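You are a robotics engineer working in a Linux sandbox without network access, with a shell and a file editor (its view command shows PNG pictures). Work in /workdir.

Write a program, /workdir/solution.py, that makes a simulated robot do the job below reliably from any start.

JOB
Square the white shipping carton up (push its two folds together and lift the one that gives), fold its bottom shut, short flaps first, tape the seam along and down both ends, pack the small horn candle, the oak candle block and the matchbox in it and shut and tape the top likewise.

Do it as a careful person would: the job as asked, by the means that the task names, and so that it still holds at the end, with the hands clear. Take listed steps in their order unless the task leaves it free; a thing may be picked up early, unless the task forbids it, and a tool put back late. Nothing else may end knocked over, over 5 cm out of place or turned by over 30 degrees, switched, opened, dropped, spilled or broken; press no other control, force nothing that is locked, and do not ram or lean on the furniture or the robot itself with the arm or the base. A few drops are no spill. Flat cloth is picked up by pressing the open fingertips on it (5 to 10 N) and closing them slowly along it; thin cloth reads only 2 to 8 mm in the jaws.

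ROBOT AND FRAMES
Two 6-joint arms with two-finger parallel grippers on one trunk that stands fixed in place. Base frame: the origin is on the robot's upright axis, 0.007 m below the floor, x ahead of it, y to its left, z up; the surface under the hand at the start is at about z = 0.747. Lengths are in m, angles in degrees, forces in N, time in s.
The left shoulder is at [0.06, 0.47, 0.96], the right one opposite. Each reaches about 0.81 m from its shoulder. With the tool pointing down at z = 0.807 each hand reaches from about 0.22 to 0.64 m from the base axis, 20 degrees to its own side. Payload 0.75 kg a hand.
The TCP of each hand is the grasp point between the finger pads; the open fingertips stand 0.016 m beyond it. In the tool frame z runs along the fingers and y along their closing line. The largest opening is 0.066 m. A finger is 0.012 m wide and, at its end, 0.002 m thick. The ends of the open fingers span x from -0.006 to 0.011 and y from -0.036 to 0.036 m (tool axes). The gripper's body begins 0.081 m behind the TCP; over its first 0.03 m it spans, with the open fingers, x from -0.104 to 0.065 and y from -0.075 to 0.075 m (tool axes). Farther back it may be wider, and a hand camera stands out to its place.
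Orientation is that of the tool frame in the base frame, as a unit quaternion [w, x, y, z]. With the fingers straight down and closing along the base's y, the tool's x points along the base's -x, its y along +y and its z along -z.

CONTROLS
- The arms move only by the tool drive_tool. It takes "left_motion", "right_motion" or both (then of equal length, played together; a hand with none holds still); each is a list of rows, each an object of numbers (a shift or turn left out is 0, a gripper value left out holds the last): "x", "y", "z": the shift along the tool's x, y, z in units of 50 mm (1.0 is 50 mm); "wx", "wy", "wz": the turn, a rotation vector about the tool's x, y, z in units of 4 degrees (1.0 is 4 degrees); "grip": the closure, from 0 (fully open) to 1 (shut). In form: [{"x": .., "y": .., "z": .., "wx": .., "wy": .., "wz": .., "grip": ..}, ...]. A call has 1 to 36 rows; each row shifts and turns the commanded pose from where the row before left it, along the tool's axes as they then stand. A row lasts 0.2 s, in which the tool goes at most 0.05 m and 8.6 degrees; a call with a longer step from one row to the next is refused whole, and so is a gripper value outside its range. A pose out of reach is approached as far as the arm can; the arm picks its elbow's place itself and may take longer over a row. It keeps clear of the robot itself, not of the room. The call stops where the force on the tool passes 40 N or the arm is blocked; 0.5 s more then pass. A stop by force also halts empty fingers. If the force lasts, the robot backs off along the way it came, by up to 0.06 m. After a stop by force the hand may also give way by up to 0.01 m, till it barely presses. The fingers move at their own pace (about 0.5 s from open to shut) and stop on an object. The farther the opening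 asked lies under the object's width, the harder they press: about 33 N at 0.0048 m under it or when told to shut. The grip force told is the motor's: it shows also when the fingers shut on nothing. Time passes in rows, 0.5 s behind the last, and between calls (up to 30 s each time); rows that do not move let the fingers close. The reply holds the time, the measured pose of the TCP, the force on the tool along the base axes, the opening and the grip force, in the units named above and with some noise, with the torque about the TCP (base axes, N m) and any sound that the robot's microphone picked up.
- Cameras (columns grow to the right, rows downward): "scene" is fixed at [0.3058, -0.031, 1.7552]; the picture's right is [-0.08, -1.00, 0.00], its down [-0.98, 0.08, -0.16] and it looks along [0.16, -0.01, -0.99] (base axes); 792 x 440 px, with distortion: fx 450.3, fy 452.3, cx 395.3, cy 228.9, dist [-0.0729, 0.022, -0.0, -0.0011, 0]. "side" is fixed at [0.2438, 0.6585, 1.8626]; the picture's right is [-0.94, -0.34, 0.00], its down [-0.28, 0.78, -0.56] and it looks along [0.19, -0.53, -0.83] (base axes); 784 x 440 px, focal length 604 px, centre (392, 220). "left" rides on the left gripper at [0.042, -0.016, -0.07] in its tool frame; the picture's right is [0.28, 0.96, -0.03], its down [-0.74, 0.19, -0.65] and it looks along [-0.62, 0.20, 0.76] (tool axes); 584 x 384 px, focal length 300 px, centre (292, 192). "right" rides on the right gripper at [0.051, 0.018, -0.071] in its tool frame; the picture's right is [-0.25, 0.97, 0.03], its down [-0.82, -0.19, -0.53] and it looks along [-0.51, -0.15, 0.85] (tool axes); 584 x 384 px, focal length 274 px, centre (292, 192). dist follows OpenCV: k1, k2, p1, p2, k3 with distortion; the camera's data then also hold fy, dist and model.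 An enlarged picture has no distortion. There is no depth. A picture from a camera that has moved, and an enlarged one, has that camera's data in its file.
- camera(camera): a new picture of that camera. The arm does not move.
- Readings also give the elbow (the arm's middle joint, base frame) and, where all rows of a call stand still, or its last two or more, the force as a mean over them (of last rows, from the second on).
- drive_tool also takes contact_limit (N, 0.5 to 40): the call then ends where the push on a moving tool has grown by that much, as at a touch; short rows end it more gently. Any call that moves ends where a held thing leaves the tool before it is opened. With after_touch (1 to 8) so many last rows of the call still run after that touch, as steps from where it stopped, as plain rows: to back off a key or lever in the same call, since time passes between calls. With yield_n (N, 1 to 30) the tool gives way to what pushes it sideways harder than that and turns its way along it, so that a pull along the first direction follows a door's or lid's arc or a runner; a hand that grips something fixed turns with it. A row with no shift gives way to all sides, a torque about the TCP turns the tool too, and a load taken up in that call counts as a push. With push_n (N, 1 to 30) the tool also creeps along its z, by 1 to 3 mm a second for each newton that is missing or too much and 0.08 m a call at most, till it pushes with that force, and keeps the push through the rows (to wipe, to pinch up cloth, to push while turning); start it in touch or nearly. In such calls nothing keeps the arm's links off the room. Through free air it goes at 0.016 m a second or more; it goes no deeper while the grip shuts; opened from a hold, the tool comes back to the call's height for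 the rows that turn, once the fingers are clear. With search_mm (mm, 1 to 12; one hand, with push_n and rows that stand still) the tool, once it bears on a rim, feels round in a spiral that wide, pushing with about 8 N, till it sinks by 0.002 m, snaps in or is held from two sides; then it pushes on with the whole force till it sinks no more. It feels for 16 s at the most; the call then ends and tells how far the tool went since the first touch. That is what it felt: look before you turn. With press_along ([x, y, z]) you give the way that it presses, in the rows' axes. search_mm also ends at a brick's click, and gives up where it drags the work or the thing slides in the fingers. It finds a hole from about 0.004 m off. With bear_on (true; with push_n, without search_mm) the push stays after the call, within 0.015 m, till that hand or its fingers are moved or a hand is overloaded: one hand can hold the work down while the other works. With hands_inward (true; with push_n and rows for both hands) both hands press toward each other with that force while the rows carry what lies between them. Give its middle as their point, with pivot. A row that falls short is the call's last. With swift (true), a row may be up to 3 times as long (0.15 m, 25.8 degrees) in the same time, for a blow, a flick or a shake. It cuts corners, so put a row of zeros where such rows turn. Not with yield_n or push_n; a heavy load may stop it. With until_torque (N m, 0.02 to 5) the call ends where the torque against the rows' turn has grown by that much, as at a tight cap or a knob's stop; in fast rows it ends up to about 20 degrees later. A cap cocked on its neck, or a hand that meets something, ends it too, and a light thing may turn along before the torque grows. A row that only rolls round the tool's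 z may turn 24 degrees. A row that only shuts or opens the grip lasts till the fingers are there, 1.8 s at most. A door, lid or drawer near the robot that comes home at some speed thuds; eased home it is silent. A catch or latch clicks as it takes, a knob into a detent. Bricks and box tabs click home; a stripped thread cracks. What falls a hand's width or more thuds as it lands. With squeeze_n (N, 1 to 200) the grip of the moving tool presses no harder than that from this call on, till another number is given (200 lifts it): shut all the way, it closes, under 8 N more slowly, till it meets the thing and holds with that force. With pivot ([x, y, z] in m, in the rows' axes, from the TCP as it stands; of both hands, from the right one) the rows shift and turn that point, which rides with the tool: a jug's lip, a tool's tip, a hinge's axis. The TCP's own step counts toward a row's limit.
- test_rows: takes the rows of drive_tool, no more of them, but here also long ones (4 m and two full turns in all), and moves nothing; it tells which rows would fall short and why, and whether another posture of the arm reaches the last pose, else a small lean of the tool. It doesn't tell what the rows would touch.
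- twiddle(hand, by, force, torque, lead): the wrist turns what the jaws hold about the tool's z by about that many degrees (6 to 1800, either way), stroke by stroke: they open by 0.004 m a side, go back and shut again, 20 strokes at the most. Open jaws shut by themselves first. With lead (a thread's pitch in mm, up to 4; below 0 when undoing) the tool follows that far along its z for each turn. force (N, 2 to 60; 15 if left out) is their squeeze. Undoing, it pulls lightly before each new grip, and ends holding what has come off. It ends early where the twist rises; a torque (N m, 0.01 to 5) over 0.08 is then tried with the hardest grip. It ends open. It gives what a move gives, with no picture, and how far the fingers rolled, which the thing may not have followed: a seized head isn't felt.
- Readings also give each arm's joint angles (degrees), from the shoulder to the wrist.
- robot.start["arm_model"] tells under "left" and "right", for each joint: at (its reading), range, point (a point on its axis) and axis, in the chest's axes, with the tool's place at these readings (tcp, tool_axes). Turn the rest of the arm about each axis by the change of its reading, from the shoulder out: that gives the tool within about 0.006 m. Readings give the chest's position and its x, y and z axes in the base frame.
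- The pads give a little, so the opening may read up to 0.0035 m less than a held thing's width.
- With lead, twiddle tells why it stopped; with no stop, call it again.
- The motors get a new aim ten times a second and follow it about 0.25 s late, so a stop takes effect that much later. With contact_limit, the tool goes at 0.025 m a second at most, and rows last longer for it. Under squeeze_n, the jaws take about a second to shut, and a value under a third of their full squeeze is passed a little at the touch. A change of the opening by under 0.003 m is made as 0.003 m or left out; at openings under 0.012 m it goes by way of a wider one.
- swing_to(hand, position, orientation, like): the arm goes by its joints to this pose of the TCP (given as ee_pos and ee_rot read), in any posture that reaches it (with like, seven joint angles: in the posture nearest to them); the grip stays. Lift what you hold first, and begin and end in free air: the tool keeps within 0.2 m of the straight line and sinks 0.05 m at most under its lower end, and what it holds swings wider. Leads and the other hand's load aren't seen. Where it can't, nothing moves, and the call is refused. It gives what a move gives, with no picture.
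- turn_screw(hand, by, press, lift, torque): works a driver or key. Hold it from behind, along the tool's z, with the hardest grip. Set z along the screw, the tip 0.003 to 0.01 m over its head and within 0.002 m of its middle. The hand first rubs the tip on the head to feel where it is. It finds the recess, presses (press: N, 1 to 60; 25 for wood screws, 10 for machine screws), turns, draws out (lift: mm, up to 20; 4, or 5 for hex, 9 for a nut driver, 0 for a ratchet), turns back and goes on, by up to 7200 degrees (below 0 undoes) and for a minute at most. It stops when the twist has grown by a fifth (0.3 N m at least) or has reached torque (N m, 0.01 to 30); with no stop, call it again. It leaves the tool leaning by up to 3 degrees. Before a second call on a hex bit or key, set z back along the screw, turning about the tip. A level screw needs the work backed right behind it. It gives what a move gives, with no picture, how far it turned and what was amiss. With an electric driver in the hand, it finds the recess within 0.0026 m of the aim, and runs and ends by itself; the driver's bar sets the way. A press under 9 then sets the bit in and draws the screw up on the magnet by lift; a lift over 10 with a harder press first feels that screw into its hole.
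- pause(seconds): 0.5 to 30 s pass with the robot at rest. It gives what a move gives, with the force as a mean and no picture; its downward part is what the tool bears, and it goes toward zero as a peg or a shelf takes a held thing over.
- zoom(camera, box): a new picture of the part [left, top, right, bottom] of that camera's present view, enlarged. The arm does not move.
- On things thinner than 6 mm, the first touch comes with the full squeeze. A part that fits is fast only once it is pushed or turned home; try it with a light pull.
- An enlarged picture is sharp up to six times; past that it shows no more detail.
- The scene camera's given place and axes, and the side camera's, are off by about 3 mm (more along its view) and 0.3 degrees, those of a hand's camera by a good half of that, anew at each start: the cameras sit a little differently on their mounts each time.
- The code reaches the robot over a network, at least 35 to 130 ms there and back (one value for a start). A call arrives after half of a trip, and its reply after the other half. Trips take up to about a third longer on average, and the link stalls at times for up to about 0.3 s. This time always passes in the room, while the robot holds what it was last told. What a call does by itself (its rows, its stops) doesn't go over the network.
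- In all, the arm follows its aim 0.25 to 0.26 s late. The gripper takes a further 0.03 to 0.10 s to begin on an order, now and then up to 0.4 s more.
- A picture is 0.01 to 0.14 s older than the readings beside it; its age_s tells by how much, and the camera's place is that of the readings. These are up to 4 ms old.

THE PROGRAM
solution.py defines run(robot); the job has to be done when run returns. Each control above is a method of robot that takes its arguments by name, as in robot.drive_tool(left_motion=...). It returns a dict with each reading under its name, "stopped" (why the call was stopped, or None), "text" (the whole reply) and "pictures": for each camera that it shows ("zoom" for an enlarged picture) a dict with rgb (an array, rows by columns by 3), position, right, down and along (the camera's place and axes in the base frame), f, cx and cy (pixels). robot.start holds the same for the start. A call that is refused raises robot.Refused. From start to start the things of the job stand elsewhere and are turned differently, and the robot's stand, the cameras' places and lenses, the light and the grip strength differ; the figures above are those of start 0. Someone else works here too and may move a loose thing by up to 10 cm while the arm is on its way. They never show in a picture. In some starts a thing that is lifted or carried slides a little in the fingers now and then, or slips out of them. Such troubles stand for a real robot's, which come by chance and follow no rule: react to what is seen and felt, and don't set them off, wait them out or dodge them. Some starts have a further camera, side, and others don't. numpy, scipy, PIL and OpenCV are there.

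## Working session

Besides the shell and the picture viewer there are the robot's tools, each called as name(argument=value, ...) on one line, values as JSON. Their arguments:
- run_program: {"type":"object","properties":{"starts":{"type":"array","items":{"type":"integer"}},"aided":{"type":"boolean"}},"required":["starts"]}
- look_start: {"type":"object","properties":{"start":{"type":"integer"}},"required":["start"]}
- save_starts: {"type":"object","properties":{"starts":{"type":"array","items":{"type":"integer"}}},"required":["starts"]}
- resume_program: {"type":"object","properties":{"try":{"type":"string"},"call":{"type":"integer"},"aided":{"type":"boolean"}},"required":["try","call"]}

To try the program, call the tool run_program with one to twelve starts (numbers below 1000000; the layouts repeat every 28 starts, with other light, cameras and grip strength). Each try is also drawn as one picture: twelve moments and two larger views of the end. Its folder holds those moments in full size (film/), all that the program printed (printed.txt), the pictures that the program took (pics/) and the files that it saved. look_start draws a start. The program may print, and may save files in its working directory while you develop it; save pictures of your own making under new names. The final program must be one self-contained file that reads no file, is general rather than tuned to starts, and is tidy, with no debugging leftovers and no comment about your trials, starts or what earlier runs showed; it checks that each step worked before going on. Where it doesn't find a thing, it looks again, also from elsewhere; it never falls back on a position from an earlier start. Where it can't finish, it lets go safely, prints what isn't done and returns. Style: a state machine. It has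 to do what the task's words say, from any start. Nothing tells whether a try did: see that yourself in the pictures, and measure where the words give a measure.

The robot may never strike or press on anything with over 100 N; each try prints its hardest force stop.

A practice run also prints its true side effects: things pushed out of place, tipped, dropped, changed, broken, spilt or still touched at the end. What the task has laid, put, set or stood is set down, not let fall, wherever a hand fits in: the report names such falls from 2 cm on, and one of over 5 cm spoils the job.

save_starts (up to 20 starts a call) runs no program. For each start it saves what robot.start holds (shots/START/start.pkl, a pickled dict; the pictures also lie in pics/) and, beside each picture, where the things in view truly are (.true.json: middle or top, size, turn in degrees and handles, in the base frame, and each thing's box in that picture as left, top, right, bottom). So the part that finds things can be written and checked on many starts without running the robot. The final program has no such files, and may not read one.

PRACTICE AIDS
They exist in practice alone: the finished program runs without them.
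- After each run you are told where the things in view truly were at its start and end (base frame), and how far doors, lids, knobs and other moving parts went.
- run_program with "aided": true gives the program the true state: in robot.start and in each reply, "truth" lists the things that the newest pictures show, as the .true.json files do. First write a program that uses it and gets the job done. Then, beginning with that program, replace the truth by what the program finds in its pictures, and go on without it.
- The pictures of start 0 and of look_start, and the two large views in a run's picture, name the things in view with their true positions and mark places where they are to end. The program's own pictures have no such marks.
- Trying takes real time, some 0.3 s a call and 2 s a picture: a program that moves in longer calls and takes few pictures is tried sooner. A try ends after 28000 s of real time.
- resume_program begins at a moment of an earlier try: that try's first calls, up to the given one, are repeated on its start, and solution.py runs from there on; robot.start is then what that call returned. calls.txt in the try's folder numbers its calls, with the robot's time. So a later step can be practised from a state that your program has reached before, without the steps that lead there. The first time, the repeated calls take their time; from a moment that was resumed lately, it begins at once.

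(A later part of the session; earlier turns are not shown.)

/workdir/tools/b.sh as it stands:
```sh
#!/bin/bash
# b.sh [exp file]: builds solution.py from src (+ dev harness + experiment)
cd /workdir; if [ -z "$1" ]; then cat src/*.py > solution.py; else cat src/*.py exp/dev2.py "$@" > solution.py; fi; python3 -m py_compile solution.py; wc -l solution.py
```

```bash
cd /workdir && bash tools/b.sh && md5sum solution.py && wc -l solution.py && diff -r src exp/bak083 && echo same; python3 tools/smoke2.py 3 | tail -2; grep -n "def open_up" -A95 solution.py
```

```text
2464 solution.py
31a0ea98e06bd032a6f3f9a9b531b9fe  solution.py
2464 solution.py
Only in exp/bak083: solution.py
The carton is packed, shut and taped.
hash 8648bb33ec4a8f1faa684d319147e7c4
1974:    def open_up(self):
1975-        """Pushes the folds together, lifts the one that gives and holds it up, so that the carton stays ajar."""
1976-        entry = self.approach(lambda *option: self.opening_runs(self.carton, *option), *OPENING_OPTIONS)
1977-        self.hover(entry)
1978-        runs = self.feel(part(entry, 2))
1979-        self.move(part(runs, 0, 3), 0.015)
1980-        self.move(part(runs, 3, 8), 0.006)
1981-        self.move(part(runs, 8, 10), 0.03)
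1982-        if norm(self.left.point(TOE) - self.right.point(TOE)) < LENGTH + WIDTH - 0.004:
1983-            self.move(part(runs, 10, 12), 0.06)
1984-            self.wait(20)
1985-            self.move(part(runs, 12), 0.06)
1986-        else:
1987-            self.move({arm: [way._replace(force=ZERO) for way in run[8::-1]] + entry[arm][1::-1]
1988-                       for arm, run in runs.items()}, 0.05)
1989-        self.see_carton(self.carton.opened(26), self.carton.opened(14), self.carton)
1990-        return self.judge()
1991-
1992-    def standing_merit(self, carton):
1993-        return self.choose(partial(self.standing_run, carton), STANDING_OPTIONS)[0]
1994-
1995-    def standing_run(self, carton, slope, skew):
1996-        """The right hand takes the upper long bottom flap between its jaws, tips the carton up and lets it hang."""
1997-        away = -unit(level(carton.R[:, 2]))
1998-        u = cross(away, Z)
1999-        far_edge = level(carton.centre + away * (HALF_WALL + FLAP)) + Z * self.table
2000-
2001-        def hold(pose, bend, steep, opening):
2002-            flap = pose.flap(2, BOTTOM)
2003-            R = frame(-flap.along(-steep), x=pose.R[:, 0]) @ turn(Y, -skew)
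2004-            over_middle = flap.crease * ((pose.centre - flap.hinge) @ flap.crease)
2005-            return placed(flap.point(0.04, -bend) + over_middle, R, opening, at=PAD)
2006-
2007-        bend = -carton.flap(2, BOTTOM).angle
2008-        gap = slope - bend
2009-        run = [hold(carton.moved(turn(u, -gap * t), far_edge), bend + gap * t, slope - gap * t,
2010-                    min(OPEN, 0.016 + 0.075 * abs(sin(gap * (1 - 2 * t))))) for t in np.linspace(0, 0.5, 4)]
2011-        ahead = backed(run[0], 0, -away * 0.05)
2012-        goal = self.standing_place(carton)
2013-        lifted, over = backed(run[-1], 0, Z * 0.06 + away * 0.02), hold(goal, 0, 0, 0)
2014-        return {self.right: [backed(ahead, 0, Z * 0.05), ahead] + run
2015-                + [backed(blend(lifted, over, t), 0, Z * min(0.035, t / 10)) for t in np.linspace(0, 1, 6)]
2016-                + [backed(hold(goal, 10, 10, 0), 0, -Y * 0.04)]}
2017-
2018-    def standing_place(self, carton):
2019-        return self.spot(Carton(ZERO, frame(Z, x=-Y), carton.corner, carton.folds).resting(self.table), UPRIGHT)
2020-
2021-    def stand_up(self):
2022-        """Lifts the carton by a flap, looks how it hangs and sets it down plumb, bottom up."""
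2023-        arm = self.right
2024-        runs = self.approach(lambda *option: self.standing_run(self.carton, *option), *STANDING_OPTIONS)
2025-        self.descend(part(runs, 0, 6), 0.05)
2026-        self.pinch(arm)
2027-        self.move(part(runs, 6, -1), 0.08)
2028-        self.carton = hanging = self.standing_place(self.carton).moved(np.eye(3), ZERO, Z * 0.035)
2029-        arm.busy, flap = True, hanging.flap(2)
2030-        guesses = [hanging.moved(turn(flap.crease, bend), flap.hinge).folded([2], -bend).opened(hanging.corner + wider)
2031-                   for bend in (3, 13) for wider in (-4, 8)]
2032-        views = self.look_at(hanging.centre, 0.36, 30)
2033-        seen = best_fit(fit_carton(views, guess, 0.02, aloft=True) for guess in guesses).shape
2034-        goal = self.standing_place(seen)
2035-        Q = goal.R @ seen.R.T
2036-
2037-        def plumb(nearer):
2038-            down = arm.way._replace(p=goal.centre - Y * nearer + Q @ (arm.way.p - seen.centre), R=Q @ arm.way.R)
2039-            return {arm: [backed(down, 0, Z * 0.02), down]}
2040-
2041-        nearer, = self.choose(plumb, [np.arange(0, 0.08, 0.015)])[1]
2042-        self.move(plumb(nearer), 0.03)
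2043-        arm.busy = False
2044-        self.leave(0.03, arm)
2045-        self.see_carton(goal.moved(np.eye(3), ZERO, -Y * nearer))
2046-        return self.judge()
2047-
2048-    def pinch(self, *arms, slant=0.0):
2049-        """Shuts the jaws on flaps; one that stands aslant keeps them farther open."""
2050-        self.jaws(0, *arms, squeeze_n=200)
2051-        if not all(0.001 < arm.width < 0.007 + slant for arm in arms):
2052-            raise Trouble('the flap is not in the jaws')
2053-
2054-    def square(self):
2055-        """Each hand pinches a short flap, and both swing the walls well past square and back."""
2056-        goal = self.spot(self.carton.opened(90), CROSSWISE)
2057-
2058-        def build(lean):
2059-            start = np.r_[self.carton.centre[:2], bearing(self.carton.R[:, 0]), self.carton.corner, 0, lean]
2060-            aloft = vec(0.31, -0.09, -90, 158, 0.05, 0)
2061-            end = np.r_[goal.centre[:2], bearing(goal.R[:, 0]), 90, 0, 0]
2062-
2063-            def ways(pose, higher=0.0, steeper=0, opening=0.0):
2064-                x, y, yaw, corner, up, tilt = pose
2065-                carton = self.carton.stood(x, y, yaw).opened(corner)
2066-                return [placed(carton.flap(2 - arm.sign).point(0.052, 0) + Z * (up + higher),
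2067-                               leaning(heading(yaw + corner), tilt + steeper), opening, at=PAD) for arm in self.arms]
2068-
2069-            pairs = [ways(start, 0.07, 12, 0.028), ways(start, 0.046, 8, 0.028), ways(start, 0, 0, 0.028)]
```

run_program(starts=[337,338,342,343,344,345,346])

```text
start 337: the program ran to its end; ended at 1171 s after 669 calls; force stops 0; side effects: none; picture: runs/087_start337/film.png
truly, at the start (base frame, m): white shipping carton middle [0.356, -0.119, 0.741], turned -93.0 degrees; small horn candle middle [0.415, 0.104, 0.753], turned 102.0 degrees; white shipping carton inside top [0.311, -0.116, 0.818], turned -93.0 degrees; oak candle block middle [0.556, -0.028, 0.759], turned -55.0 degrees; matchbox middle [0.536, 0.094, 0.75], turned -122.0 degrees; white shipping carton left wall middle [0.358, -0.084, 0.748], turned to 2.0 degrees (shut 90.0, open 0.0); white shipping carton left bottom flap middle [0.273, -0.079, 0.748], turned to 0.0 degrees (shut 90.0, open 0.0); white shipping carton front bottom flap middle [0.267, -0.113, 0.741], turned to -0.0 degrees (shut 90.0, open 0.0); white shipping carton back wall middle [0.347, -0.268, 0.751], turned to 178.0 degrees (shut 90.0, open 0.0); white shipping carton back bottom flap middle [0.258, -0.263, 0.751], turned to 0.0 degrees (shut 90.0, open 0.0); white shipping carton left top flap middle [0.443, -0.089, 0.748], turned to 0.0 degrees (shut 90.0, open 0.0); white shipping carton front top flap middle [0.444, -0.124, 0.741], turned to -0.0 degrees (shut 90.0, open 0.0); white shipping carton back top flap middle [0.435, -0.274, 0.751], turned to 0.0 degrees (shut 90.0, open 0.0); folded blue t-shirt middle [0.434, 0.339, 0.771], turned -90.0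 degrees; folded blue t-shirt middle [0.444, 0.343, 0.75], turned -93.0 degrees; red tape gun middle [0.484, -0.416, 0.769], turned -16.0 degrees
truly, at the end (base frame, m): white shipping carton middle [0.45, -0.028, 0.792], turned -41.0 degrees; small horn candle middle [0.367, -0.09, 0.763], turned 53.0 degrees; white shipping carton inside top [0.4, -0.086, 0.747], turned -41.0 degrees; oak candle block middle [0.414, -0.055, 0.764], turned -130.0 degrees; matchbox middle [0.481, -0.103, 0.757], turned 142.0 degrees; folded blue t-shirt middle [0.434, 0.339, 0.771], turned -90.0 degrees; red tape gun middle [0.483, -0.415, 0.769], turned -15.0 degrees; folded blue t-shirt middle [0.444, 0.343, 0.75], turned -93.0 degrees; white shipping carton right top flap middle [0.457, -0.137, 0.839], turned to 90.1 degrees (shut 90.0, open 0.0); white shipping carton back top flap middle [0.379, -0.12, 0.843], turned to 90.3 degrees (shut 90.0, open 0.0); white shipping carton right wall middle [0.487, -0.161, 0.792], turned to 87.5 degrees (shut 90.0, open 0.0); white shipping carton back wall middle [0.355, -0.149, 0.792], turned to 92.5 degrees (shut 90.0, open 0.0); white shipping carton front top flap middle [0.425, -0.057, 0.843], turned to 90.3 degrees (shut 90.0, open 0.0); white shipping carton back bottom flap middle [0.379, -0.12, 0.741], turned to 90.0 degrees (shut 90.0, open 0.0); blue t-shirt middle [0.711, 0.323, 0.771], its own corners (two of the hem, then the upper outer ends) [[0.79, 0.325, 0.741], [0.717, 0.319, 0.741], [0.664, 0.422, 0.741], [0.763, 0.245, 0.741]], the middle of its top edge [0.627, 0.347, 0.745], 20% lying open; white shipping carton left top flap middle [0.347, -0.039, 0.839], turned to 90.3 degrees (shut 90.0, open 0.0)
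truly, parts that move: white shipping carton left wall turns from 90 (shut) to 0 (open) degrees: 2 at the start, 2 to 135 on the way, 87.5 at the end; white shipping carton left bottom flap turns from 90 (shut) to 0 (open) degrees: 0 at the start, -0.6 to 149.1 on the way, 89.7 at the end; white shipping carton front bottom flap turns from 90 (shut) to 0 (open) degrees: -0 at the start, -0 to 90.3 on the way, 90 at the end; white shipping carton back wall turns from 90 (shut) to 0 (open) degrees: 178 at the start, 45 to 178 on the way, 92.5 at the end; white shipping carton back bottom flap turns from 90 (shut) to 0 (open) degrees: 0 at the start, -7.2 to 90.4 on the way, 90 at the end; white shipping carton left top flap turns from 90 (shut) to 0 (open) degrees: 0 at the start, -42.1 to 148.2 on the way, 90.3 at the end; white shipping carton front top flap turns from 90 (shut) to 0 (open) degrees: -0 at the start, -38.6 to 90.3 on the way, 90.3 at the end; white shipping carton back top flap turns from 90 (shut) to 0 (open) degrees: 0 at the start, -39.6 to 90.3 on the way, 90.3 at the end
The carton is packed, shut and taped.

start 338: the program ran to its end; ended at 1102 s after 634 calls; force stops 0; side effects: none; picture: runs/087_start338/film.png
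truly, at the start (base frame, m): white shipping carton middle [0.461, 0.027, 0.739], turned -88.0 degrees; small horn candle middle [0.392, 0.221, 0.75], turned 119.0 degrees; white shipping carton inside top [0.417, 0.026, 0.815], turned -88.0 degrees; oak candle block middle [0.59, 0.253, 0.756], turned 78.0 degrees; matchbox middle [0.576, 0.166, 0.747], turned 165.0 degrees; folded blue t-shirt middle [0.436, 0.414, 0.768], turned -83.0 degrees; white shipping carton back bottom flap middle [0.377, -0.126, 0.748], turned to 0.0 degrees (shut 90.0, open 0.0); white shipping carton front bottom flap middle [0.372, 0.024, 0.739], turned to 0.0 degrees (shut 90.0, open 0.0); white shipping carton left bottom flap middle [0.375, 0.059, 0.745], turned to 0.0 degrees (shut 90.0, open 0.0); folded blue t-shirt middle [0.446, 0.419, 0.747], turned -86.0 degrees; white shipping carton back wall middle [0.466, -0.123, 0.748], turned to 178.0 degrees (shut 90.0, open 0.0); white shipping carton left wall middle [0.46, 0.062, 0.745], turned to 2.0 degrees (shut 90.0, open 0.0); white shipping carton back top flap middle [0.554, -0.12, 0.748], turned to 0.0 degrees (shut 90.0, open 0.0); white shipping carton front top flap middle [0.55, 0.03, 0.739], turned to 0.0 degrees (shut 90.0, open 0.0); white shipping carton left top flap middle [0.545, 0.065, 0.745], turned to 0.0 degrees (shut 90.0, open 0.0); red tape gun middle [0.505, -0.299, 0.766], turned -8.0 degrees
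truly, at the end (base frame, m): white shipping carton middle [0.452, -0.029, 0.789], turned -40.0 degrees; small horn candle middle [0.372, -0.087, 0.755], turned 50.0 degrees; white shipping carton inside top [0.402, -0.087, 0.745], turned -40.0 degrees; oak candle block middle [0.415, -0.056, 0.762], turned 50.0 degrees; matchbox middle [0.479, -0.098, 0.755], turned 141.0 degrees; folded blue t-shirt middle [0.436, 0.414, 0.768], turned -83.0 degrees; folded blue t-shirt middle [0.446, 0.419, 0.747], turned -86.0 degrees; red tape gun middle [0.517, -0.306, 0.766], turned -12.0 degrees; white shipping carton right top flap middle [0.46, -0.138, 0.836], turned to 90.2 degrees (shut 90.0, open 0.0); white shipping carton back top flap middle [0.382, -0.121, 0.84], turned to 90.3 degrees (shut 90.0, open 0.0); white shipping carton right wall middle [0.49, -0.162, 0.789], turned to 87.4 degrees (shut 90.0, open 0.0); white shipping carton back wall middle [0.357, -0.15, 0.789], turned to 92.6 degrees (shut 90.0, open 0.0); white shipping carton front top flap middle [0.427, -0.058, 0.84], turned to 90.3 degrees (shut 90.0, open 0.0); white shipping carton back bottom flap middle [0.382, -0.121, 0.739], turned to 90.0 degrees (shut 90.0, open 0.0); blue t-shirt middle [0.713, 0.432, 0.769], its own corners (two of the hem, then the upper outer ends) [[0.791, 0.445, 0.738], [0.72, 0.429, 0.738], [0.654, 0.525, 0.738], [0.775, 0.361, 0.738]], the middle of its top edge [0.627, 0.446, 0.742], 20% lying open; white shipping carton left top flap middle [0.349, -0.04, 0.836], turned to 90.3 degrees (shut 90.0, open 0.0)
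truly, parts that move: white shipping carton back bottom flap turns from 90 (shut) to 0 (open) degrees: 0 at the start, -7.3 to 90.3 on the way, 90 at the end; white shipping carton front bottom flap turns from 90 (shut) to 0 (open) degrees: 0 at the start, 0 to 90.3 on the way, 90 at the end; white shipping carton left bottom flap turns from 90 (shut) to 0 (open) degrees: 0 at the start, -0.7 to 148.7 on the way, 89.7 at the end; white shipping carton back wall turns from 90 (shut) to 0 (open) degrees: 178 at the start, 45 to 178 on the way, 92.6 at the end; white shipping carton left wall turns from 90 (shut) to 0 (open) degrees: 2 at the start, 2 to 135 on the way, 87.4 at the end; white shipping carton back top flap turns from 90 (shut) to 0 (open) degrees: 0 at the start, -41.9 to 90.3 on the way, 90.3 at the end; white shipping carton front top flap turns from 90 (shut) to 0 (open) degrees: 0 at the start, -39.2 to 90.3 on the way, 90.3 at the end; white shipping carton left top flap turns from 90 (shut) to 0 (open) degrees: 0 at the start, -43.3 to 147.7 on the way, 90.3 at the end
The carton is packed, shut and taped.

start 342: the program ran to its end; ended at 1209 s after 694 calls; force stops 0; side effects: none; picture: runs/087_start342/film.png
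truly, at the start (base frame, m): white shipping carton middle [0.435, -0.17, 0.748], turned -80.0 degrees; small horn candle middle [0.331, 0.066, 0.76], turned 105.0 degrees; white shipping carton inside top [0.391, -0.178, 0.825], turned -80.0 degrees; oak candle block middle [0.55, 0.078, 0.764], turned -68.0 degrees; matchbox middle [0.467, 0.063, 0.757], turned 7.0 degrees; folded blue t-shirt middle [0.421, 0.252, 0.777], turned -93.0 degrees; folded blue t-shirt middle [0.431, 0.255, 0.756], turned -96.0 degrees; white shipping carton left bottom flap middle [0.345, -0.151, 0.754], turned to 0.0 degrees (shut 90.0, open 0.0); white shipping carton back bottom flap middle [0.374, -0.334, 0.757], turned to 0.0 degrees (shut 90.0, open 0.0); white shipping carton left wall middle [0.429, -0.136, 0.754], turned to 2.0 degrees (shut 90.0, open 0.0); white shipping carton back wall middle [0.462, -0.318, 0.757], turned to 178.0 degrees (shut 90.0, open 0.0); white shipping carton front bottom flap middle [0.348, -0.186, 0.748], turned to 0.0 degrees (shut 90.0, open 0.0); white shipping carton left top flap middle [0.513, -0.121, 0.754], turned to 0.0 degrees (shut 90.0, open 0.0); white shipping carton back top flap middle [0.549, -0.302, 0.757], turned to 0.0 degrees (shut 90.0, open 0.0); white shipping carton front top flap middle [0.523, -0.155, 0.748], turned to 0.0 degrees (shut 90.0, open 0.0); red tape gun middle [0.413, -0.546, 0.775], turned 55.0 degrees
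truly, at the end (base frame, m): white shipping carton middle [0.457, -0.026, 0.799], turned -41.0 degrees; small horn candle middle [0.375, -0.082, 0.766], turned 45.0 degrees; white shipping carton inside top [0.407, -0.084, 0.754], turned -41.0 degrees; oak candle block middle [0.424, -0.05, 0.769], turned -130.0 degrees; matchbox middle [0.478, -0.096, 0.765], turned -40.0 degrees; red tape gun middle [0.412, -0.546, 0.775], turned 54.0 degrees; folded blue t-shirt middle [0.421, 0.252, 0.777], turned -93.0 degrees; folded blue t-shirt middle [0.431, 0.255, 0.756], turned -96.0 degrees; white shipping carton right top flap middle [0.464, -0.135, 0.845], turned to 90.2 degrees (shut 90.0, open 0.0); white shipping carton back top flap middle [0.386, -0.118, 0.849], turned to 90.3 degrees (shut 90.0, open 0.0); white shipping carton back wall middle [0.362, -0.147, 0.799], turned to 92.5 degrees (shut 90.0, open 0.0); white shipping carton right wall middle [0.494, -0.159, 0.799], turned to 87.5 degrees (shut 90.0, open 0.0); white shipping carton front top flap middle [0.432, -0.055, 0.849], turned to 90.3 degrees (shut 90.0, open 0.0); white shipping carton back bottom flap middle [0.386, -0.118, 0.748], turned to 90.0 degrees (shut 90.0, open 0.0); white shipping carton left top flap middle [0.354, -0.037, 0.845], turned to 90.2 degrees (shut 90.0, open 0.0); carton leaflet middle [0.762, -0.275, 0.879], turned -103.0 degrees
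truly, parts that move: white shipping carton left bottom flap turns from 90 (shut) to 0 (open) degrees: 0 at the start, -2.9 to 148.6 on the way, 89.7 at the end; white shipping carton back bottom flap turns from 90 (shut) to 0 (open) degrees: 0 at the start, -7.4 to 90.3 on the way, 90 at the end; white shipping carton left wall turns from 90 (shut) to 0 (open) degrees: 2 at the start, 2 to 135 on the way, 87.5 at the end; white shipping carton back wall turns from 90 (shut) to 0 (open) degrees: 178 at the start, 45 to 178 on the way, 92.5 at the end; white shipping carton front bottom flap turns from 90 (shut) to 0 (open) degrees: 0 at the start, -2.7 to 90.3 on the way, 90 at the end; white shipping carton left top flap turns from 90 (shut) to 0 (open) degrees: 0 at the start, -43.5 to 148.5 on the way, 90.2 at the end; white shipping carton back top flap turns from 90 (shut) to 0 (open) degrees: 0 at the start, -37.9 to 90.3 on the way, 90.3 at the end; white shipping carton front top flap turns from 90 (shut) to 0 (open) degrees: 0 at the start, -47.1 to 90.3 on the way, 90.3 at the end
The carton is packed, shut and taped.

start 343: the program ran to its end; ended at 601 s after 430 calls; force stops 0; side effects: order matches was dropped, not set down; matchbox was let fall 10 cm into its place; picture: runs/087_start343/film.png
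truly, at the start (base frame, m): white shipping carton middle [0.357, -0.093, 0.741], turned -64.0 degrees; small horn candle middle [0.308, 0.14, 0.752], turned 108.0 degrees; white shipping carton inside top [0.316, -0.112, 0.817], turned -64.0 degrees; oak candle block middle [0.453, 0.166, 0.758], turned 56.0 degrees; matchbox middle [0.598, 0.111, 0.75], turned 83.0 degrees; white shipping carton left bottom flap middle [0.265, -0.098, 0.747], turned to 0.0 degrees (shut 90.0, open 0.0); white shipping carton front bottom flap middle [0.277, -0.131, 0.741], turned to 0.0 degrees (shut 90.0, open 0.0); white shipping carton left wall middle [0.341, -0.061, 0.747], turned to 2.0 degrees (shut 90.0, open 0.0); white shipping carton back bottom flap middle [0.342, -0.266, 0.75], turned to 0.0 degrees (shut 90.0, open 0.0); white shipping carton back wall middle [0.422, -0.227, 0.75], turned to 178.0 degrees (shut 90.0, open 0.0); white shipping carton left top flap middle [0.418, -0.024, 0.747], turned to 0.0 degrees (shut 90.0, open 0.0); white shipping carton front top flap middle [0.436, -0.054, 0.741], turned to 0.0 degrees (shut 90.0, open 0.0); white shipping carton back top flap middle [0.502, -0.189, 0.75], turned to 0.0 degrees (shut 90.0, open 0.0); folded blue t-shirt middle [0.388, 0.341, 0.77], turned -91.0 degrees; folded blue t-shirt middle [0.398, 0.345, 0.749], turned -94.0 degrees; red tape gun middle [0.42, -0.44, 0.768], turned -21.0 degrees
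truly, at the end (base frame, m): white shipping carton middle [0.357, -0.093, 0.741], turned -64.0 degrees; small horn candle middle [0.459, 0.575, 0.752], turned 87.0 degrees; white shipping carton inside top [0.316, -0.112, 0.817], turned -64.0 degrees; oak candle block middle [0.501, 0.68, 0.758], turned 0.0 degrees; matchbox middle [0.695, 0.17, 0.764], turned 14.0 degrees; red tape gun middle [0.42, -0.44, 0.768], turned -21.0 degrees; folded blue t-shirt middle [0.388, 0.341, 0.77], turned -91.0 degrees; folded blue t-shirt middle [0.398, 0.345, 0.749], turned -94.0 degrees; white shipping carton back bottom flap middle [0.342, -0.266, 0.75], turned to 0.0 degrees (shut 90.0, open 0.0); white shipping carton back wall middle [0.422, -0.227, 0.75], turned to 178.0 degrees (shut 90.0, open 0.0); white shipping carton back top flap middle [0.502, -0.189, 0.75], turned to 0.0 degrees (shut 90.0, open 0.0); blue t-shirt middle [0.664, 0.319, 0.768], its own corners (two of the hem, then the upper outer ends) [[0.744, 0.321, 0.74], [0.671, 0.316, 0.74], [0.619, 0.419, 0.74], [0.716, 0.241, 0.74]], the middle of its top edge [0.582, 0.346, 0.744], 20% lying open; white shipping carton front bottom flap middle [0.277, -0.131, 0.741], turned to 0.0 degrees (shut 90.0, open 0.0); white shipping carton left bottom flap middle [0.265, -0.098, 0.747], turned to 0.0 degrees (shut 90.0, open 0.0); white shipping carton left wall middle [0.341, -0.061, 0.747], turned to 2.0 degrees (shut 90.0, open 0.0); white shipping carton front top flap middle [0.436, -0.054, 0.741], turned to 0.0 degrees (shut 90.0, open 0.0)
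truly, parts that move: white shipping carton left bottom flap turns from 90 (shut) to 0 (open) degrees: 0 at the start, 0 to 0 on the way, 0 at the end; white shipping carton front bottom flap turns from 90 (shut) to 0 (open) degrees: 0 at the start, 0 to 0 on the way, 0 at the end; white shipping carton left wall turns from 90 (shut) to 0 (open) degrees: 2 at the start, 2 to 2 on the way, 2 at the end; white shipping carton back bottom flap turns from 90 (shut) to 0 (open) degrees: 0 at the start, 0 to 0 on the way, 0 at the end; white shipping carton back wall turns from 90 (shut) to 0 (open) degrees: 178 at the start, 178 to 178 on the way, 178 at the end; white shipping carton left top flap turns from 90 (shut) to 0 (open) degrees: 0 at the start, 0 to 0 on the way, 0 at the end; white shipping carton front top flap turns from 90 (shut) to 0 (open) degrees: 0 at the start, 0 to 0 on the way, 0 at the end; white shipping carton back top flap turns from 90 (shut) to 0 (open) degrees: 0 at the start, 0 to 0 on the way, 0 at the end
clear: stopped in row 8 (left hand): the held thing left the tool; the commanded pose is now the measured one
clear: stopped in row 6 (left hand): the held thing left the tool; the commanded pose is now the measured one
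recover: the matchbox is not to be seen
recover: the matchbox is not to be seen
recover: the matchbox is not to be seen
recover: the matchbox is not to be seen
recover: the matchbox is not to be seen
recover: the matchbox is not to be seen
recover: the matchbox is not to be seen
recover: the matchbox is not to be seen
Not done: shutting and taping the bottom, packing the horn candle, packing the candle block, packing the matchbox, shutting and taping the top

start 344: the program ran to its end; ended at 1376 s after 780 calls; force stops 0; side effects: none; picture: runs/087_start344/film.png
truly, at the start (base frame, m): white shipping carton middle [0.45, -0.018, 0.737], turned -100.0 degrees; small horn candle middle [0.33, 0.202, 0.748], turned 118.0 degrees; white shipping carton inside top [0.406, -0.01, 0.814], turned -100.0 degrees; oak candle block middle [0.478, 0.188, 0.753], turned -82.0 degrees; matchbox middle [0.685, 0.206, 0.746], turned 58.0 degrees; folded blue t-shirt middle [0.4, 0.404, 0.766], turned -88.0 degrees; folded blue t-shirt middle [0.41, 0.408, 0.745], turned -90.0 degrees; white shipping carton back bottom flap middle [0.336, -0.15, 0.746], turned to 0.0 degrees (shut 90.0, open 0.0); white shipping carton right bottom flap middle [0.334, -0.185, 0.739], turned to -0.0 degrees (shut 90.0, open 0.0); white shipping carton front bottom flap middle [0.363, -0.002, 0.737], turned to 0.0 degrees (shut 90.0, open 0.0); white shipping carton left bottom flap middle [0.373, 0.031, 0.743], turned to 0.0 degrees (shut 90.0, open 0.0); white shipping carton back wall middle [0.424, -0.166, 0.746], turned to 178.0 degrees (shut 90.0, open 0.0); blue t-shirt middle [0.677, 0.4, 0.767], its own corners (two of the hem, then the upper outer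 ends) [[0.756, 0.406, 0.737], [0.684, 0.396, 0.736], [0.626, 0.497, 0.736], [0.733, 0.324, 0.736]], the middle of its top edge [0.593, 0.421, 0.74], 20% lying open; white shipping carton left wall middle [0.456, 0.016, 0.743], turned to 2.0 degrees (shut 90.0, open 0.0); white shipping carton back top flap middle [0.511, -0.181, 0.746], turned to 0.0 degrees (shut 90.0, open 0.0); white shipping carton front top flap middle [0.538, -0.034, 0.737], turned to 0.0 degrees (shut 90.0, open 0.0)
truly, at the end (base frame, m): white shipping carton middle [0.464, -0.043, 0.787], turned -39.0 degrees; small horn candle middle [0.386, -0.104, 0.754], turned 54.0 degrees; white shipping carton inside top [0.416, -0.103, 0.743], turned -39.0 degrees; oak candle block middle [0.43, -0.07, 0.758], turned -129.0 degrees; matchbox middle [0.486, -0.11, 0.753], turned -38.0 degrees; folded blue t-shirt middle [0.4, 0.404, 0.766], turned -88.0 degrees; red tape gun middle [0.443, -0.391, 0.764], turned 56.0 degrees; folded blue t-shirt middle [0.41, 0.408, 0.745], turned -90.0 degrees; white shipping carton back top flap middle [0.397, -0.137, 0.838], turned to 90.3 degrees (shut 90.0, open 0.0); white shipping carton right top flap middle [0.476, -0.152, 0.834], turned to 90.0 degrees (shut 90.0, open 0.0); white shipping carton back wall middle [0.374, -0.167, 0.787], turned to 92.6 degrees (shut 90.0, open 0.0); white shipping carton right wall middle [0.506, -0.175, 0.787], turned to 87.4 degrees (shut 90.0, open 0.0); blue t-shirt middle [0.677, 0.4, 0.766], its own corners (two of the hem, then the upper outer ends) [[0.756, 0.406, 0.737], [0.684, 0.396, 0.737], [0.626, 0.497, 0.736], [0.733, 0.324, 0.736]], the middle of its top edge [0.593, 0.421, 0.74], 20% lying open; white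 shipping carton front top flap middle [0.44, -0.073, 0.838], turned to 90.3 degrees (shut 90.0, open 0.0); white shipping carton right bottom flap middle [0.476, -0.152, 0.741], turned to 89.7 degrees (shut 90.0, open 0.0); white shipping carton back bottom flap middle [0.397, -0.137, 0.737], turned to 90.0 degrees (shut 90.0, open 0.0)
truly, parts that move: white shipping carton back bottom flap turns from 90 (shut) to 0 (open) degrees: 0 at the start, -7.5 to 90.3 on the way, 90 at the end; white shipping carton right bottom flap turns from 90 (shut) to 0 (open) degrees: -0 at the start, -1.4 to 148.5 on the way, 89.7 at the end; white shipping carton front bottom flap turns from 90 (shut) to 0 (open) degrees: 0 at the start, -0.2 to 90.3 on the way, 90 at the end; white shipping carton left bottom flap turns from 90 (shut) to 0 (open) degrees: 0 at the start, 0 to 148.7 on the way, 89.7 at the end; white shipping carton back wall turns from 90 (shut) to 0 (open) degrees: 178 at the start, 45 to 178 on the way, 92.6 at the end; white shipping carton left wall turns from 90 (shut) to 0 (open) degrees: 2 at the start, 2 to 135 on the way, 87.4 at the end; white shipping carton back top flap turns from 90 (shut) to 0 (open) degrees: 0 at the start, -41.4 to 90.3 on the way, 90.3 at the end; white shipping carton front top flap turns from 90 (shut) to 0 (open) degrees: 0 at the start, -41.5 to 90.3 on the way, 90.3 at the end
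tape: stopped in row 6 (right hand): the held thing left the tool; the commanded pose is now the measured one
The carton is packed, shut and taped.

start 345: the program ran to its end; ended at 1621 s after 897 calls; force stops 0; side effects: none; picture: runs/087_start345/film.png
truly, at the start (base frame, m): white shipping carton middle [0.458, -0.079, 0.733], turned -102.0 degrees; small horn candle middle [0.353, 0.104, 0.745], turned 84.0 degrees; white shipping carton inside top [0.414, -0.07, 0.81], turned -102.0 degrees; oak candle block middle [0.477, 0.131, 0.751], turned -123.0 degrees; matchbox middle [0.627, 0.124, 0.743], turned 179.0 degrees; white shipping carton back bottom flap middle [0.34, -0.207, 0.743], turned to 0.0 degrees (shut 90.0, open 0.0); folded blue t-shirt middle [0.437, 0.318, 0.763], turned -93.0 degrees; white shipping carton back wall middle [0.427, -0.226, 0.743], turned to 178.0 degrees (shut 90.0, open 0.0); white shipping carton right bottom flap middle [0.336, -0.242, 0.736], turned to -0.0 degrees (shut 90.0, open 0.0); folded blue t-shirt middle [0.447, 0.321, 0.742], turned -95.0 degrees; white shipping carton front bottom flap middle [0.371, -0.061, 0.733], turned to 0.0 degrees (shut 90.0, open 0.0); white shipping carton back top flap middle [0.514, -0.244, 0.743], turned to 0.0 degrees (shut 90.0, open 0.0); white shipping carton left bottom flap middle [0.382, -0.027, 0.74], turned to 0.0 degrees (shut 90.0, open 0.0); white shipping carton left wall middle [0.465, -0.045, 0.74], turned to 2.0 degrees (shut 90.0, open 0.0); white shipping carton front top flap middle [0.544, -0.097, 0.733], turned to 0.0 degrees (shut 90.0, open 0.0); white shipping carton left top flap middle [0.548, -0.062, 0.74], turned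 to 0.0 degrees (shut 90.0, open 0.0)
truly, at the end (base frame, m): white shipping carton middle [0.458, -0.035, 0.784], turned -40.0 degrees; small horn candle middle [0.377, -0.095, 0.75], turned 43.0 degrees; white shipping carton inside top [0.409, -0.094, 0.739], turned -40.0 degrees; oak candle block middle [0.417, -0.061, 0.756], turned 141.0 degrees; matchbox middle [0.48, -0.104, 0.75], turned 142.0 degrees; folded blue t-shirt middle [0.437, 0.318, 0.763], turned -93.0 degrees; red tape gun middle [0.433, -0.444, 0.761], turned -27.0 degrees; folded blue t-shirt middle [0.447, 0.321, 0.742], turned -95.0 degrees; white shipping carton right top flap middle [0.467, -0.145, 0.831], turned to 90.2 degrees (shut 90.0, open 0.0); white shipping carton back top flap middle [0.389, -0.128, 0.835], turned to 90.3 degrees (shut 90.0, open 0.0); white shipping carton back wall middle [0.364, -0.157, 0.784], turned to 92.6 degrees (shut 90.0, open 0.0); white shipping carton right wall middle [0.497, -0.168, 0.784], turned to 87.4 degrees (shut 90.0, open 0.0); white shipping carton front top flap middle [0.434, -0.064, 0.835], turned to 90.3 degrees (shut 90.0, open 0.0); white shipping carton back bottom flap middle [0.389, -0.128, 0.733], turned to 90.0 degrees (shut 90.0, open 0.0); white shipping carton left top flap middle [0.356, -0.047, 0.831], turned to 90.1 degrees (shut 90.0, open 0.0); blue t-shirt middle [0.712, 0.288, 0.763], its own corners (two of the hem, then the upper outer ends) [[0.792, 0.287, 0.733], [0.719, 0.284, 0.733], [0.67, 0.39, 0.733], [0.762, 0.208, 0.733]], the middle of its top edge [0.631, 0.317, 0.737], 20% lying open
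truly, parts that move: white shipping carton back bottom flap turns from 90 (shut) to 0 (open) degrees: 0 at the start, -7.3 to 90.3 on the way, 90 at the end; white shipping carton back wall turns from 90 (shut) to 0 (open) degrees: 178 at the start, 45 to 178 on the way, 92.6 at the end; white shipping carton right bottom flap turns from 90 (shut) to 0 (open) degrees: -0 at the start, -0.4 to 148.5 on the way, 89.7 at the end; white shipping carton front bottom flap turns from 90 (shut) to 0 (open) degrees: 0 at the start, -1.2 to 90.3 on the way, 90 at the end; white shipping carton back top flap turns from 90 (shut) to 0 (open) degrees: 0 at the start, -39.2 to 90.3 on the way, 90.3 at the end; white shipping carton left bottom flap turns from 90 (shut) to 0 (open) degrees: 0 at the start, -0.6 to 147.8 on the way, 89.7 at the end; white shipping carton left wall turns from 90 (shut) to 0 (open) degrees: 2 at the start, 2 to 135 on the way, 87.4 at the end; white shipping carton front top flap turns from 90 (shut) to 0 (open) degrees: 0 at the start, -39.2 to 90.3 on the way, 90.3 at the end
clear: the candle block is not in the jaws
The carton is packed, shut and taped.

start 346: the program ran to its end; ended at 1212 s after 677 calls; force stops 0; side effects: none; picture: runs/087_start346/film.png
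truly, at the start (base frame, m): white shipping carton middle [0.529, -0.157, 0.744], turned -86.0 degrees; small horn candle middle [0.352, 0.102, 0.756], turned 83.0 degrees; white shipping carton inside top [0.485, -0.16, 0.82], turned -86.0 degrees; oak candle block middle [0.482, 0.048, 0.759], turned -77.0 degrees; matchbox middle [0.575, 0.112, 0.753], turned 56.0 degrees; white shipping carton back bottom flap middle [0.453, -0.313, 0.753], turned to 0.0 degrees (shut 90.0, open 0.0); white shipping carton front bottom flap middle [0.441, -0.164, 0.744], turned to 0.0 degrees (shut 90.0, open 0.0); white shipping carton left bottom flap middle [0.442, -0.129, 0.75], turned to 0.0 degrees (shut 90.0, open 0.0); white shipping carton back wall middle [0.541, -0.306, 0.753], turned to 178.0 degrees (shut 90.0, open 0.0); white shipping carton left wall middle [0.527, -0.122, 0.75], turned to 2.0 degrees (shut 90.0, open 0.0); white shipping carton back top flap middle [0.63, -0.299, 0.753], turned to 0.0 degrees (shut 90.0, open 0.0); white shipping carton front top flap middle [0.618, -0.15, 0.744], turned to 0.0 degrees (shut 90.0, open 0.0); white shipping carton left top flap middle [0.611, -0.115, 0.75], turned to 0.0 degrees (shut 90.0, open 0.0); red tape gun middle [0.496, -0.498, 0.771], turned 17.0 degrees; folded blue t-shirt middle [0.382, 0.287, 0.773], turned -83.0 degrees; folded blue t-shirt middle [0.391, 0.292, 0.752], turned -86.0 degrees
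truly, at the end (base frame, m): white shipping carton middle [0.45, -0.027, 0.794], turned -41.0 degrees; small horn candle middle [0.367, -0.088, 0.761], turned 51.0 degrees; white shipping carton inside top [0.4, -0.086, 0.75], turned -41.0 degrees; oak candle block middle [0.411, -0.051, 0.764], turned -130.0 degrees; matchbox middle [0.464, -0.095, 0.76], turned -41.0 degrees; folded blue t-shirt middle [0.382, 0.287, 0.773], turned -83.0 degrees; folded blue t-shirt middle [0.391, 0.292, 0.752], turned -86.0 degrees; red tape gun middle [0.499, -0.501, 0.771], turned 13.0 degrees; white shipping carton right top flap middle [0.457, -0.136, 0.841], turned to 90.3 degrees (shut 90.0, open 0.0); white shipping carton back top flap middle [0.379, -0.118, 0.845], turned to 90.3 degrees (shut 90.0, open 0.0); white shipping carton right wall middle [0.487, -0.16, 0.794], turned to 88.0 degrees (shut 90.0, open 0.0); white shipping carton back wall middle [0.354, -0.147, 0.794], turned to 92.0 degrees (shut 90.0, open 0.0); blue t-shirt middle [0.658, 0.304, 0.774], its own corners (two of the hem, then the upper outer ends) [[0.736, 0.317, 0.743], [0.665, 0.301, 0.743], [0.6, 0.398, 0.743], [0.72, 0.233, 0.743]], the middle of its top edge [0.573, 0.319, 0.747], 20% lying open; white shipping carton front top flap middle [0.425, -0.056, 0.845], turned to 90.3 degrees (shut 90.0, open 0.0); white shipping carton back bottom flap middle [0.379, -0.118, 0.744], turned to 90.0 degrees (shut 90.0, open 0.0); white shipping carton left top flap middle [0.347, -0.039, 0.841], turned to 90.2 degrees (shut 90.0, open 0.0)
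truly, parts that move: white shipping carton back bottom flap turns from 90 (shut) to 0 (open) degrees: 0 at the start, -7.6 to 90.4 on the way, 90 at the end; white shipping carton front bottom flap turns from 90 (shut) to 0 (open) degrees: 0 at the start, -4.6 to 90.3 on the way, 90 at the end; white shipping carton left bottom flap turns from 90 (shut) to 0 (open) degrees: 0 at the start, -5 to 148.7 on the way, 89.7 at the end; white shipping carton back wall turns from 90 (shut) to 0 (open) degrees: 178 at the start, 45 to 178 on the way, 92 at the end; white shipping carton left wall turns from 90 (shut) to 0 (open) degrees: 2 at the start, 2 to 135 on the way, 88 at the end; white shipping carton back top flap turns from 90 (shut) to 0 (open) degrees: 0 at the start, -41.7 to 90.3 on the way, 90.3 at the end; white shipping carton front top flap turns from 90 (shut) to 0 (open) degrees: 0 at the start, -41.6 to 90.3 on the way, 90.3 at the end; white shipping carton left top flap turns from 90 (shut) to 0 (open) degrees: 0 at the start, -43.2 to 148.6 on the way, 90.2 at the end
The carton is packed, shut and taped.
```

```bash
cd /workdir && ls runs/087_start343 runs/087_start343/pics | head -100; grep -n "left the tool" runs/087_start343/calls.txt | cut -c1-400; head -130 runs/087_start343/calls.txt | cut -c1-170
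```

```text
runs/087_start343:
calls.txt
film
film.png
pics
printed.txt
solution.py

runs/087_start343/pics:
000_left.json
000_left.png
000_right.json
000_right.png
000_scene.json
000_scene.png
000_side.json
000_side.png
006_left.json
006_left.png
009_left.json
009_left.png
013_right.json
013_right.png
016_right.json
016_right.png
020_right.json
020_right.png
024_right.json
024_right.png
028_right.json
028_right.png
032_right.json
032_right.png
036_right.json
036_right.png
039_right.json
039_right.png
040_scene.json
040_scene.png
041_side.json
041_side.png
045_left.json
045_left.png
048_left.json
048_left.png
052_left.json
052_left.png
056_left.json
056_left.png
059_left.json
059_left.png
063_left.json
063_left.png
066_left.json
066_left.png
070_left.json
070_left.png
074_left.json
074_left.png
075_zoom.json
075_zoom.png
076_zoom.json
076_zoom.png
082_left.json
082_left.png
083_zoom.json
083_zoom.png
084_zoom.json
084_zoom.png
104_left.json
104_left.png
105_zoom.json
105_zoom.png
106_zoom.json
106_zoom.png
109_left.json
109_left.png
110_zoom.json
110_zoom.png
111_zoom.json
111_zoom.png
130_left.json
130_left.png
131_right.json
131_right.png
132_zoom.json
132_zoom.png
133_zoom.json
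133_zoom.png
137_left.json
137_left.png
138_right.json
138_right.png
140_zoom.json
140_zoom.png
141_zoom.json
141_zoom.png
146_left.json
146_left.png
147_zoom.json
1 0.8 s swing_to
2 1.6 s swing_to
3 5.9 s drive_tool
4 7.0 s pause
5 7.0 s camera
6 9.7 s drive_tool
7 10.8 s pause
8 10.8 s camera
9 13.1 s drive_tool
10 14.2 s pause
11 14.2 s camera
12 15.7 s drive_tool
13 16.7 s pause
14 16.8 s camera
15 19.6 s drive_tool
16 20.7 s pause
17 20.8 s camera
18 24.9 s drive_tool
19 25.9 s pause
20 26.0 s camera
21 31.7 s drive_tool
22 32.8 s pause
23 32.8 s camera
24 36.9 s drive_tool
25 38.0 s pause
26 38.0 s camera
27 41.4 s drive_tool
28 42.5 s pause
29 42.6 s camera
30 44.8 s drive_tool
31 45.9 s pause
32 45.9 s camera
33 46.0 s camera
34 46.1 s camera
35 50.4 s drive_tool
36 51.5 s pause
37 51.5 s camera
38 53.2 s drive_tool
39 54.3 s pause
40 54.3 s camera
41 58.2 s drive_tool
42 59.3 s pause
43 59.3 s camera
44 62.2 s drive_tool
45 63.3 s pause
46 63.4 s camera
47 65.8 s drive_tool
48 66.9 s pause
49 67.0 s camera
50 69.0 s drive_tool
51 70.1 s pause
52 70.2 s camera
53 72.2 s drive_tool
54 73.3 s pause
55 73.3 s camera
56 75.6 s drive_tool
57 76.7 s pause
58 76.8 s camera
59 97.4 s drive_tool
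60 98.5 s pause
61 98.6 s camera
62 98.7 s zoom
63 98.8 s zoom
64 100.2 s drive_tool
65 101.0 s drive_tool
66 101.8 s drive_tool
67 102.9 s pause
68 103.0 s camera
69 103.1 s zoom
70 103.2 s zoom
71 104.5 s drive_tool
72 105.2 s drive_tool
73 106.6 s drive_tool
74 108.6 s drive_tool
75 110.8 s drive_tool
76 114.9 s drive_tool
77 116.2 s swing_to
78 118.8 s drive_tool
79 121.3 s drive_tool
80 122.3 s drive_tool
81 123.9 s drive_tool
82 125.4 s drive_tool
83 126.6 s swing_to
84 130.0 s drive_tool
85 131.1 s pause
86 131.2 s camera
87 131.3 s zoom
88 131.4 s zoom
89 132.7 s drive_tool
90 133.8 s pause
91 133.9 s camera
92 134.0 s zoom
93 134.1 s zoom
94 135.2 s drive_tool
95 136.0 s drive_tool
96 136.9 s drive_tool
97 138.3 s drive_tool
98 139.7 s drive_tool
99 142.4 s drive_tool
100 143.2 s swing_to
101 144.0 s swing_to
102 144.8 s swing_to
103 145.6 s swing_to
104 146.6 s drive_tool
105 147.6 s drive_tool
106 152.0 s drive_tool
107 154.2 s drive_tool
108 155.3 s pause
109 155.4 s camera
110 155.5 s camera
111 155.6 s zoom
112 155.7 s zoom
113 158.4 s drive_tool
114 161.2 s drive_tool
115 162.2 s pause
116 162.3 s camera
117 162.4 s camera
118 162.5 s zoom
119 162.6 s zoom
120 166.7 s drive_tool
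121 170.1 s drive_tool
122 171.2 s pause
123 171.2 s camera
124 171.3 s zoom
125 171.4 s zoom
126 172.8 s drive_tool
127 173.6 s drive_tool
128 174.4 s drive_tool
129 175.5 s pause
130 175.6 s camera
```

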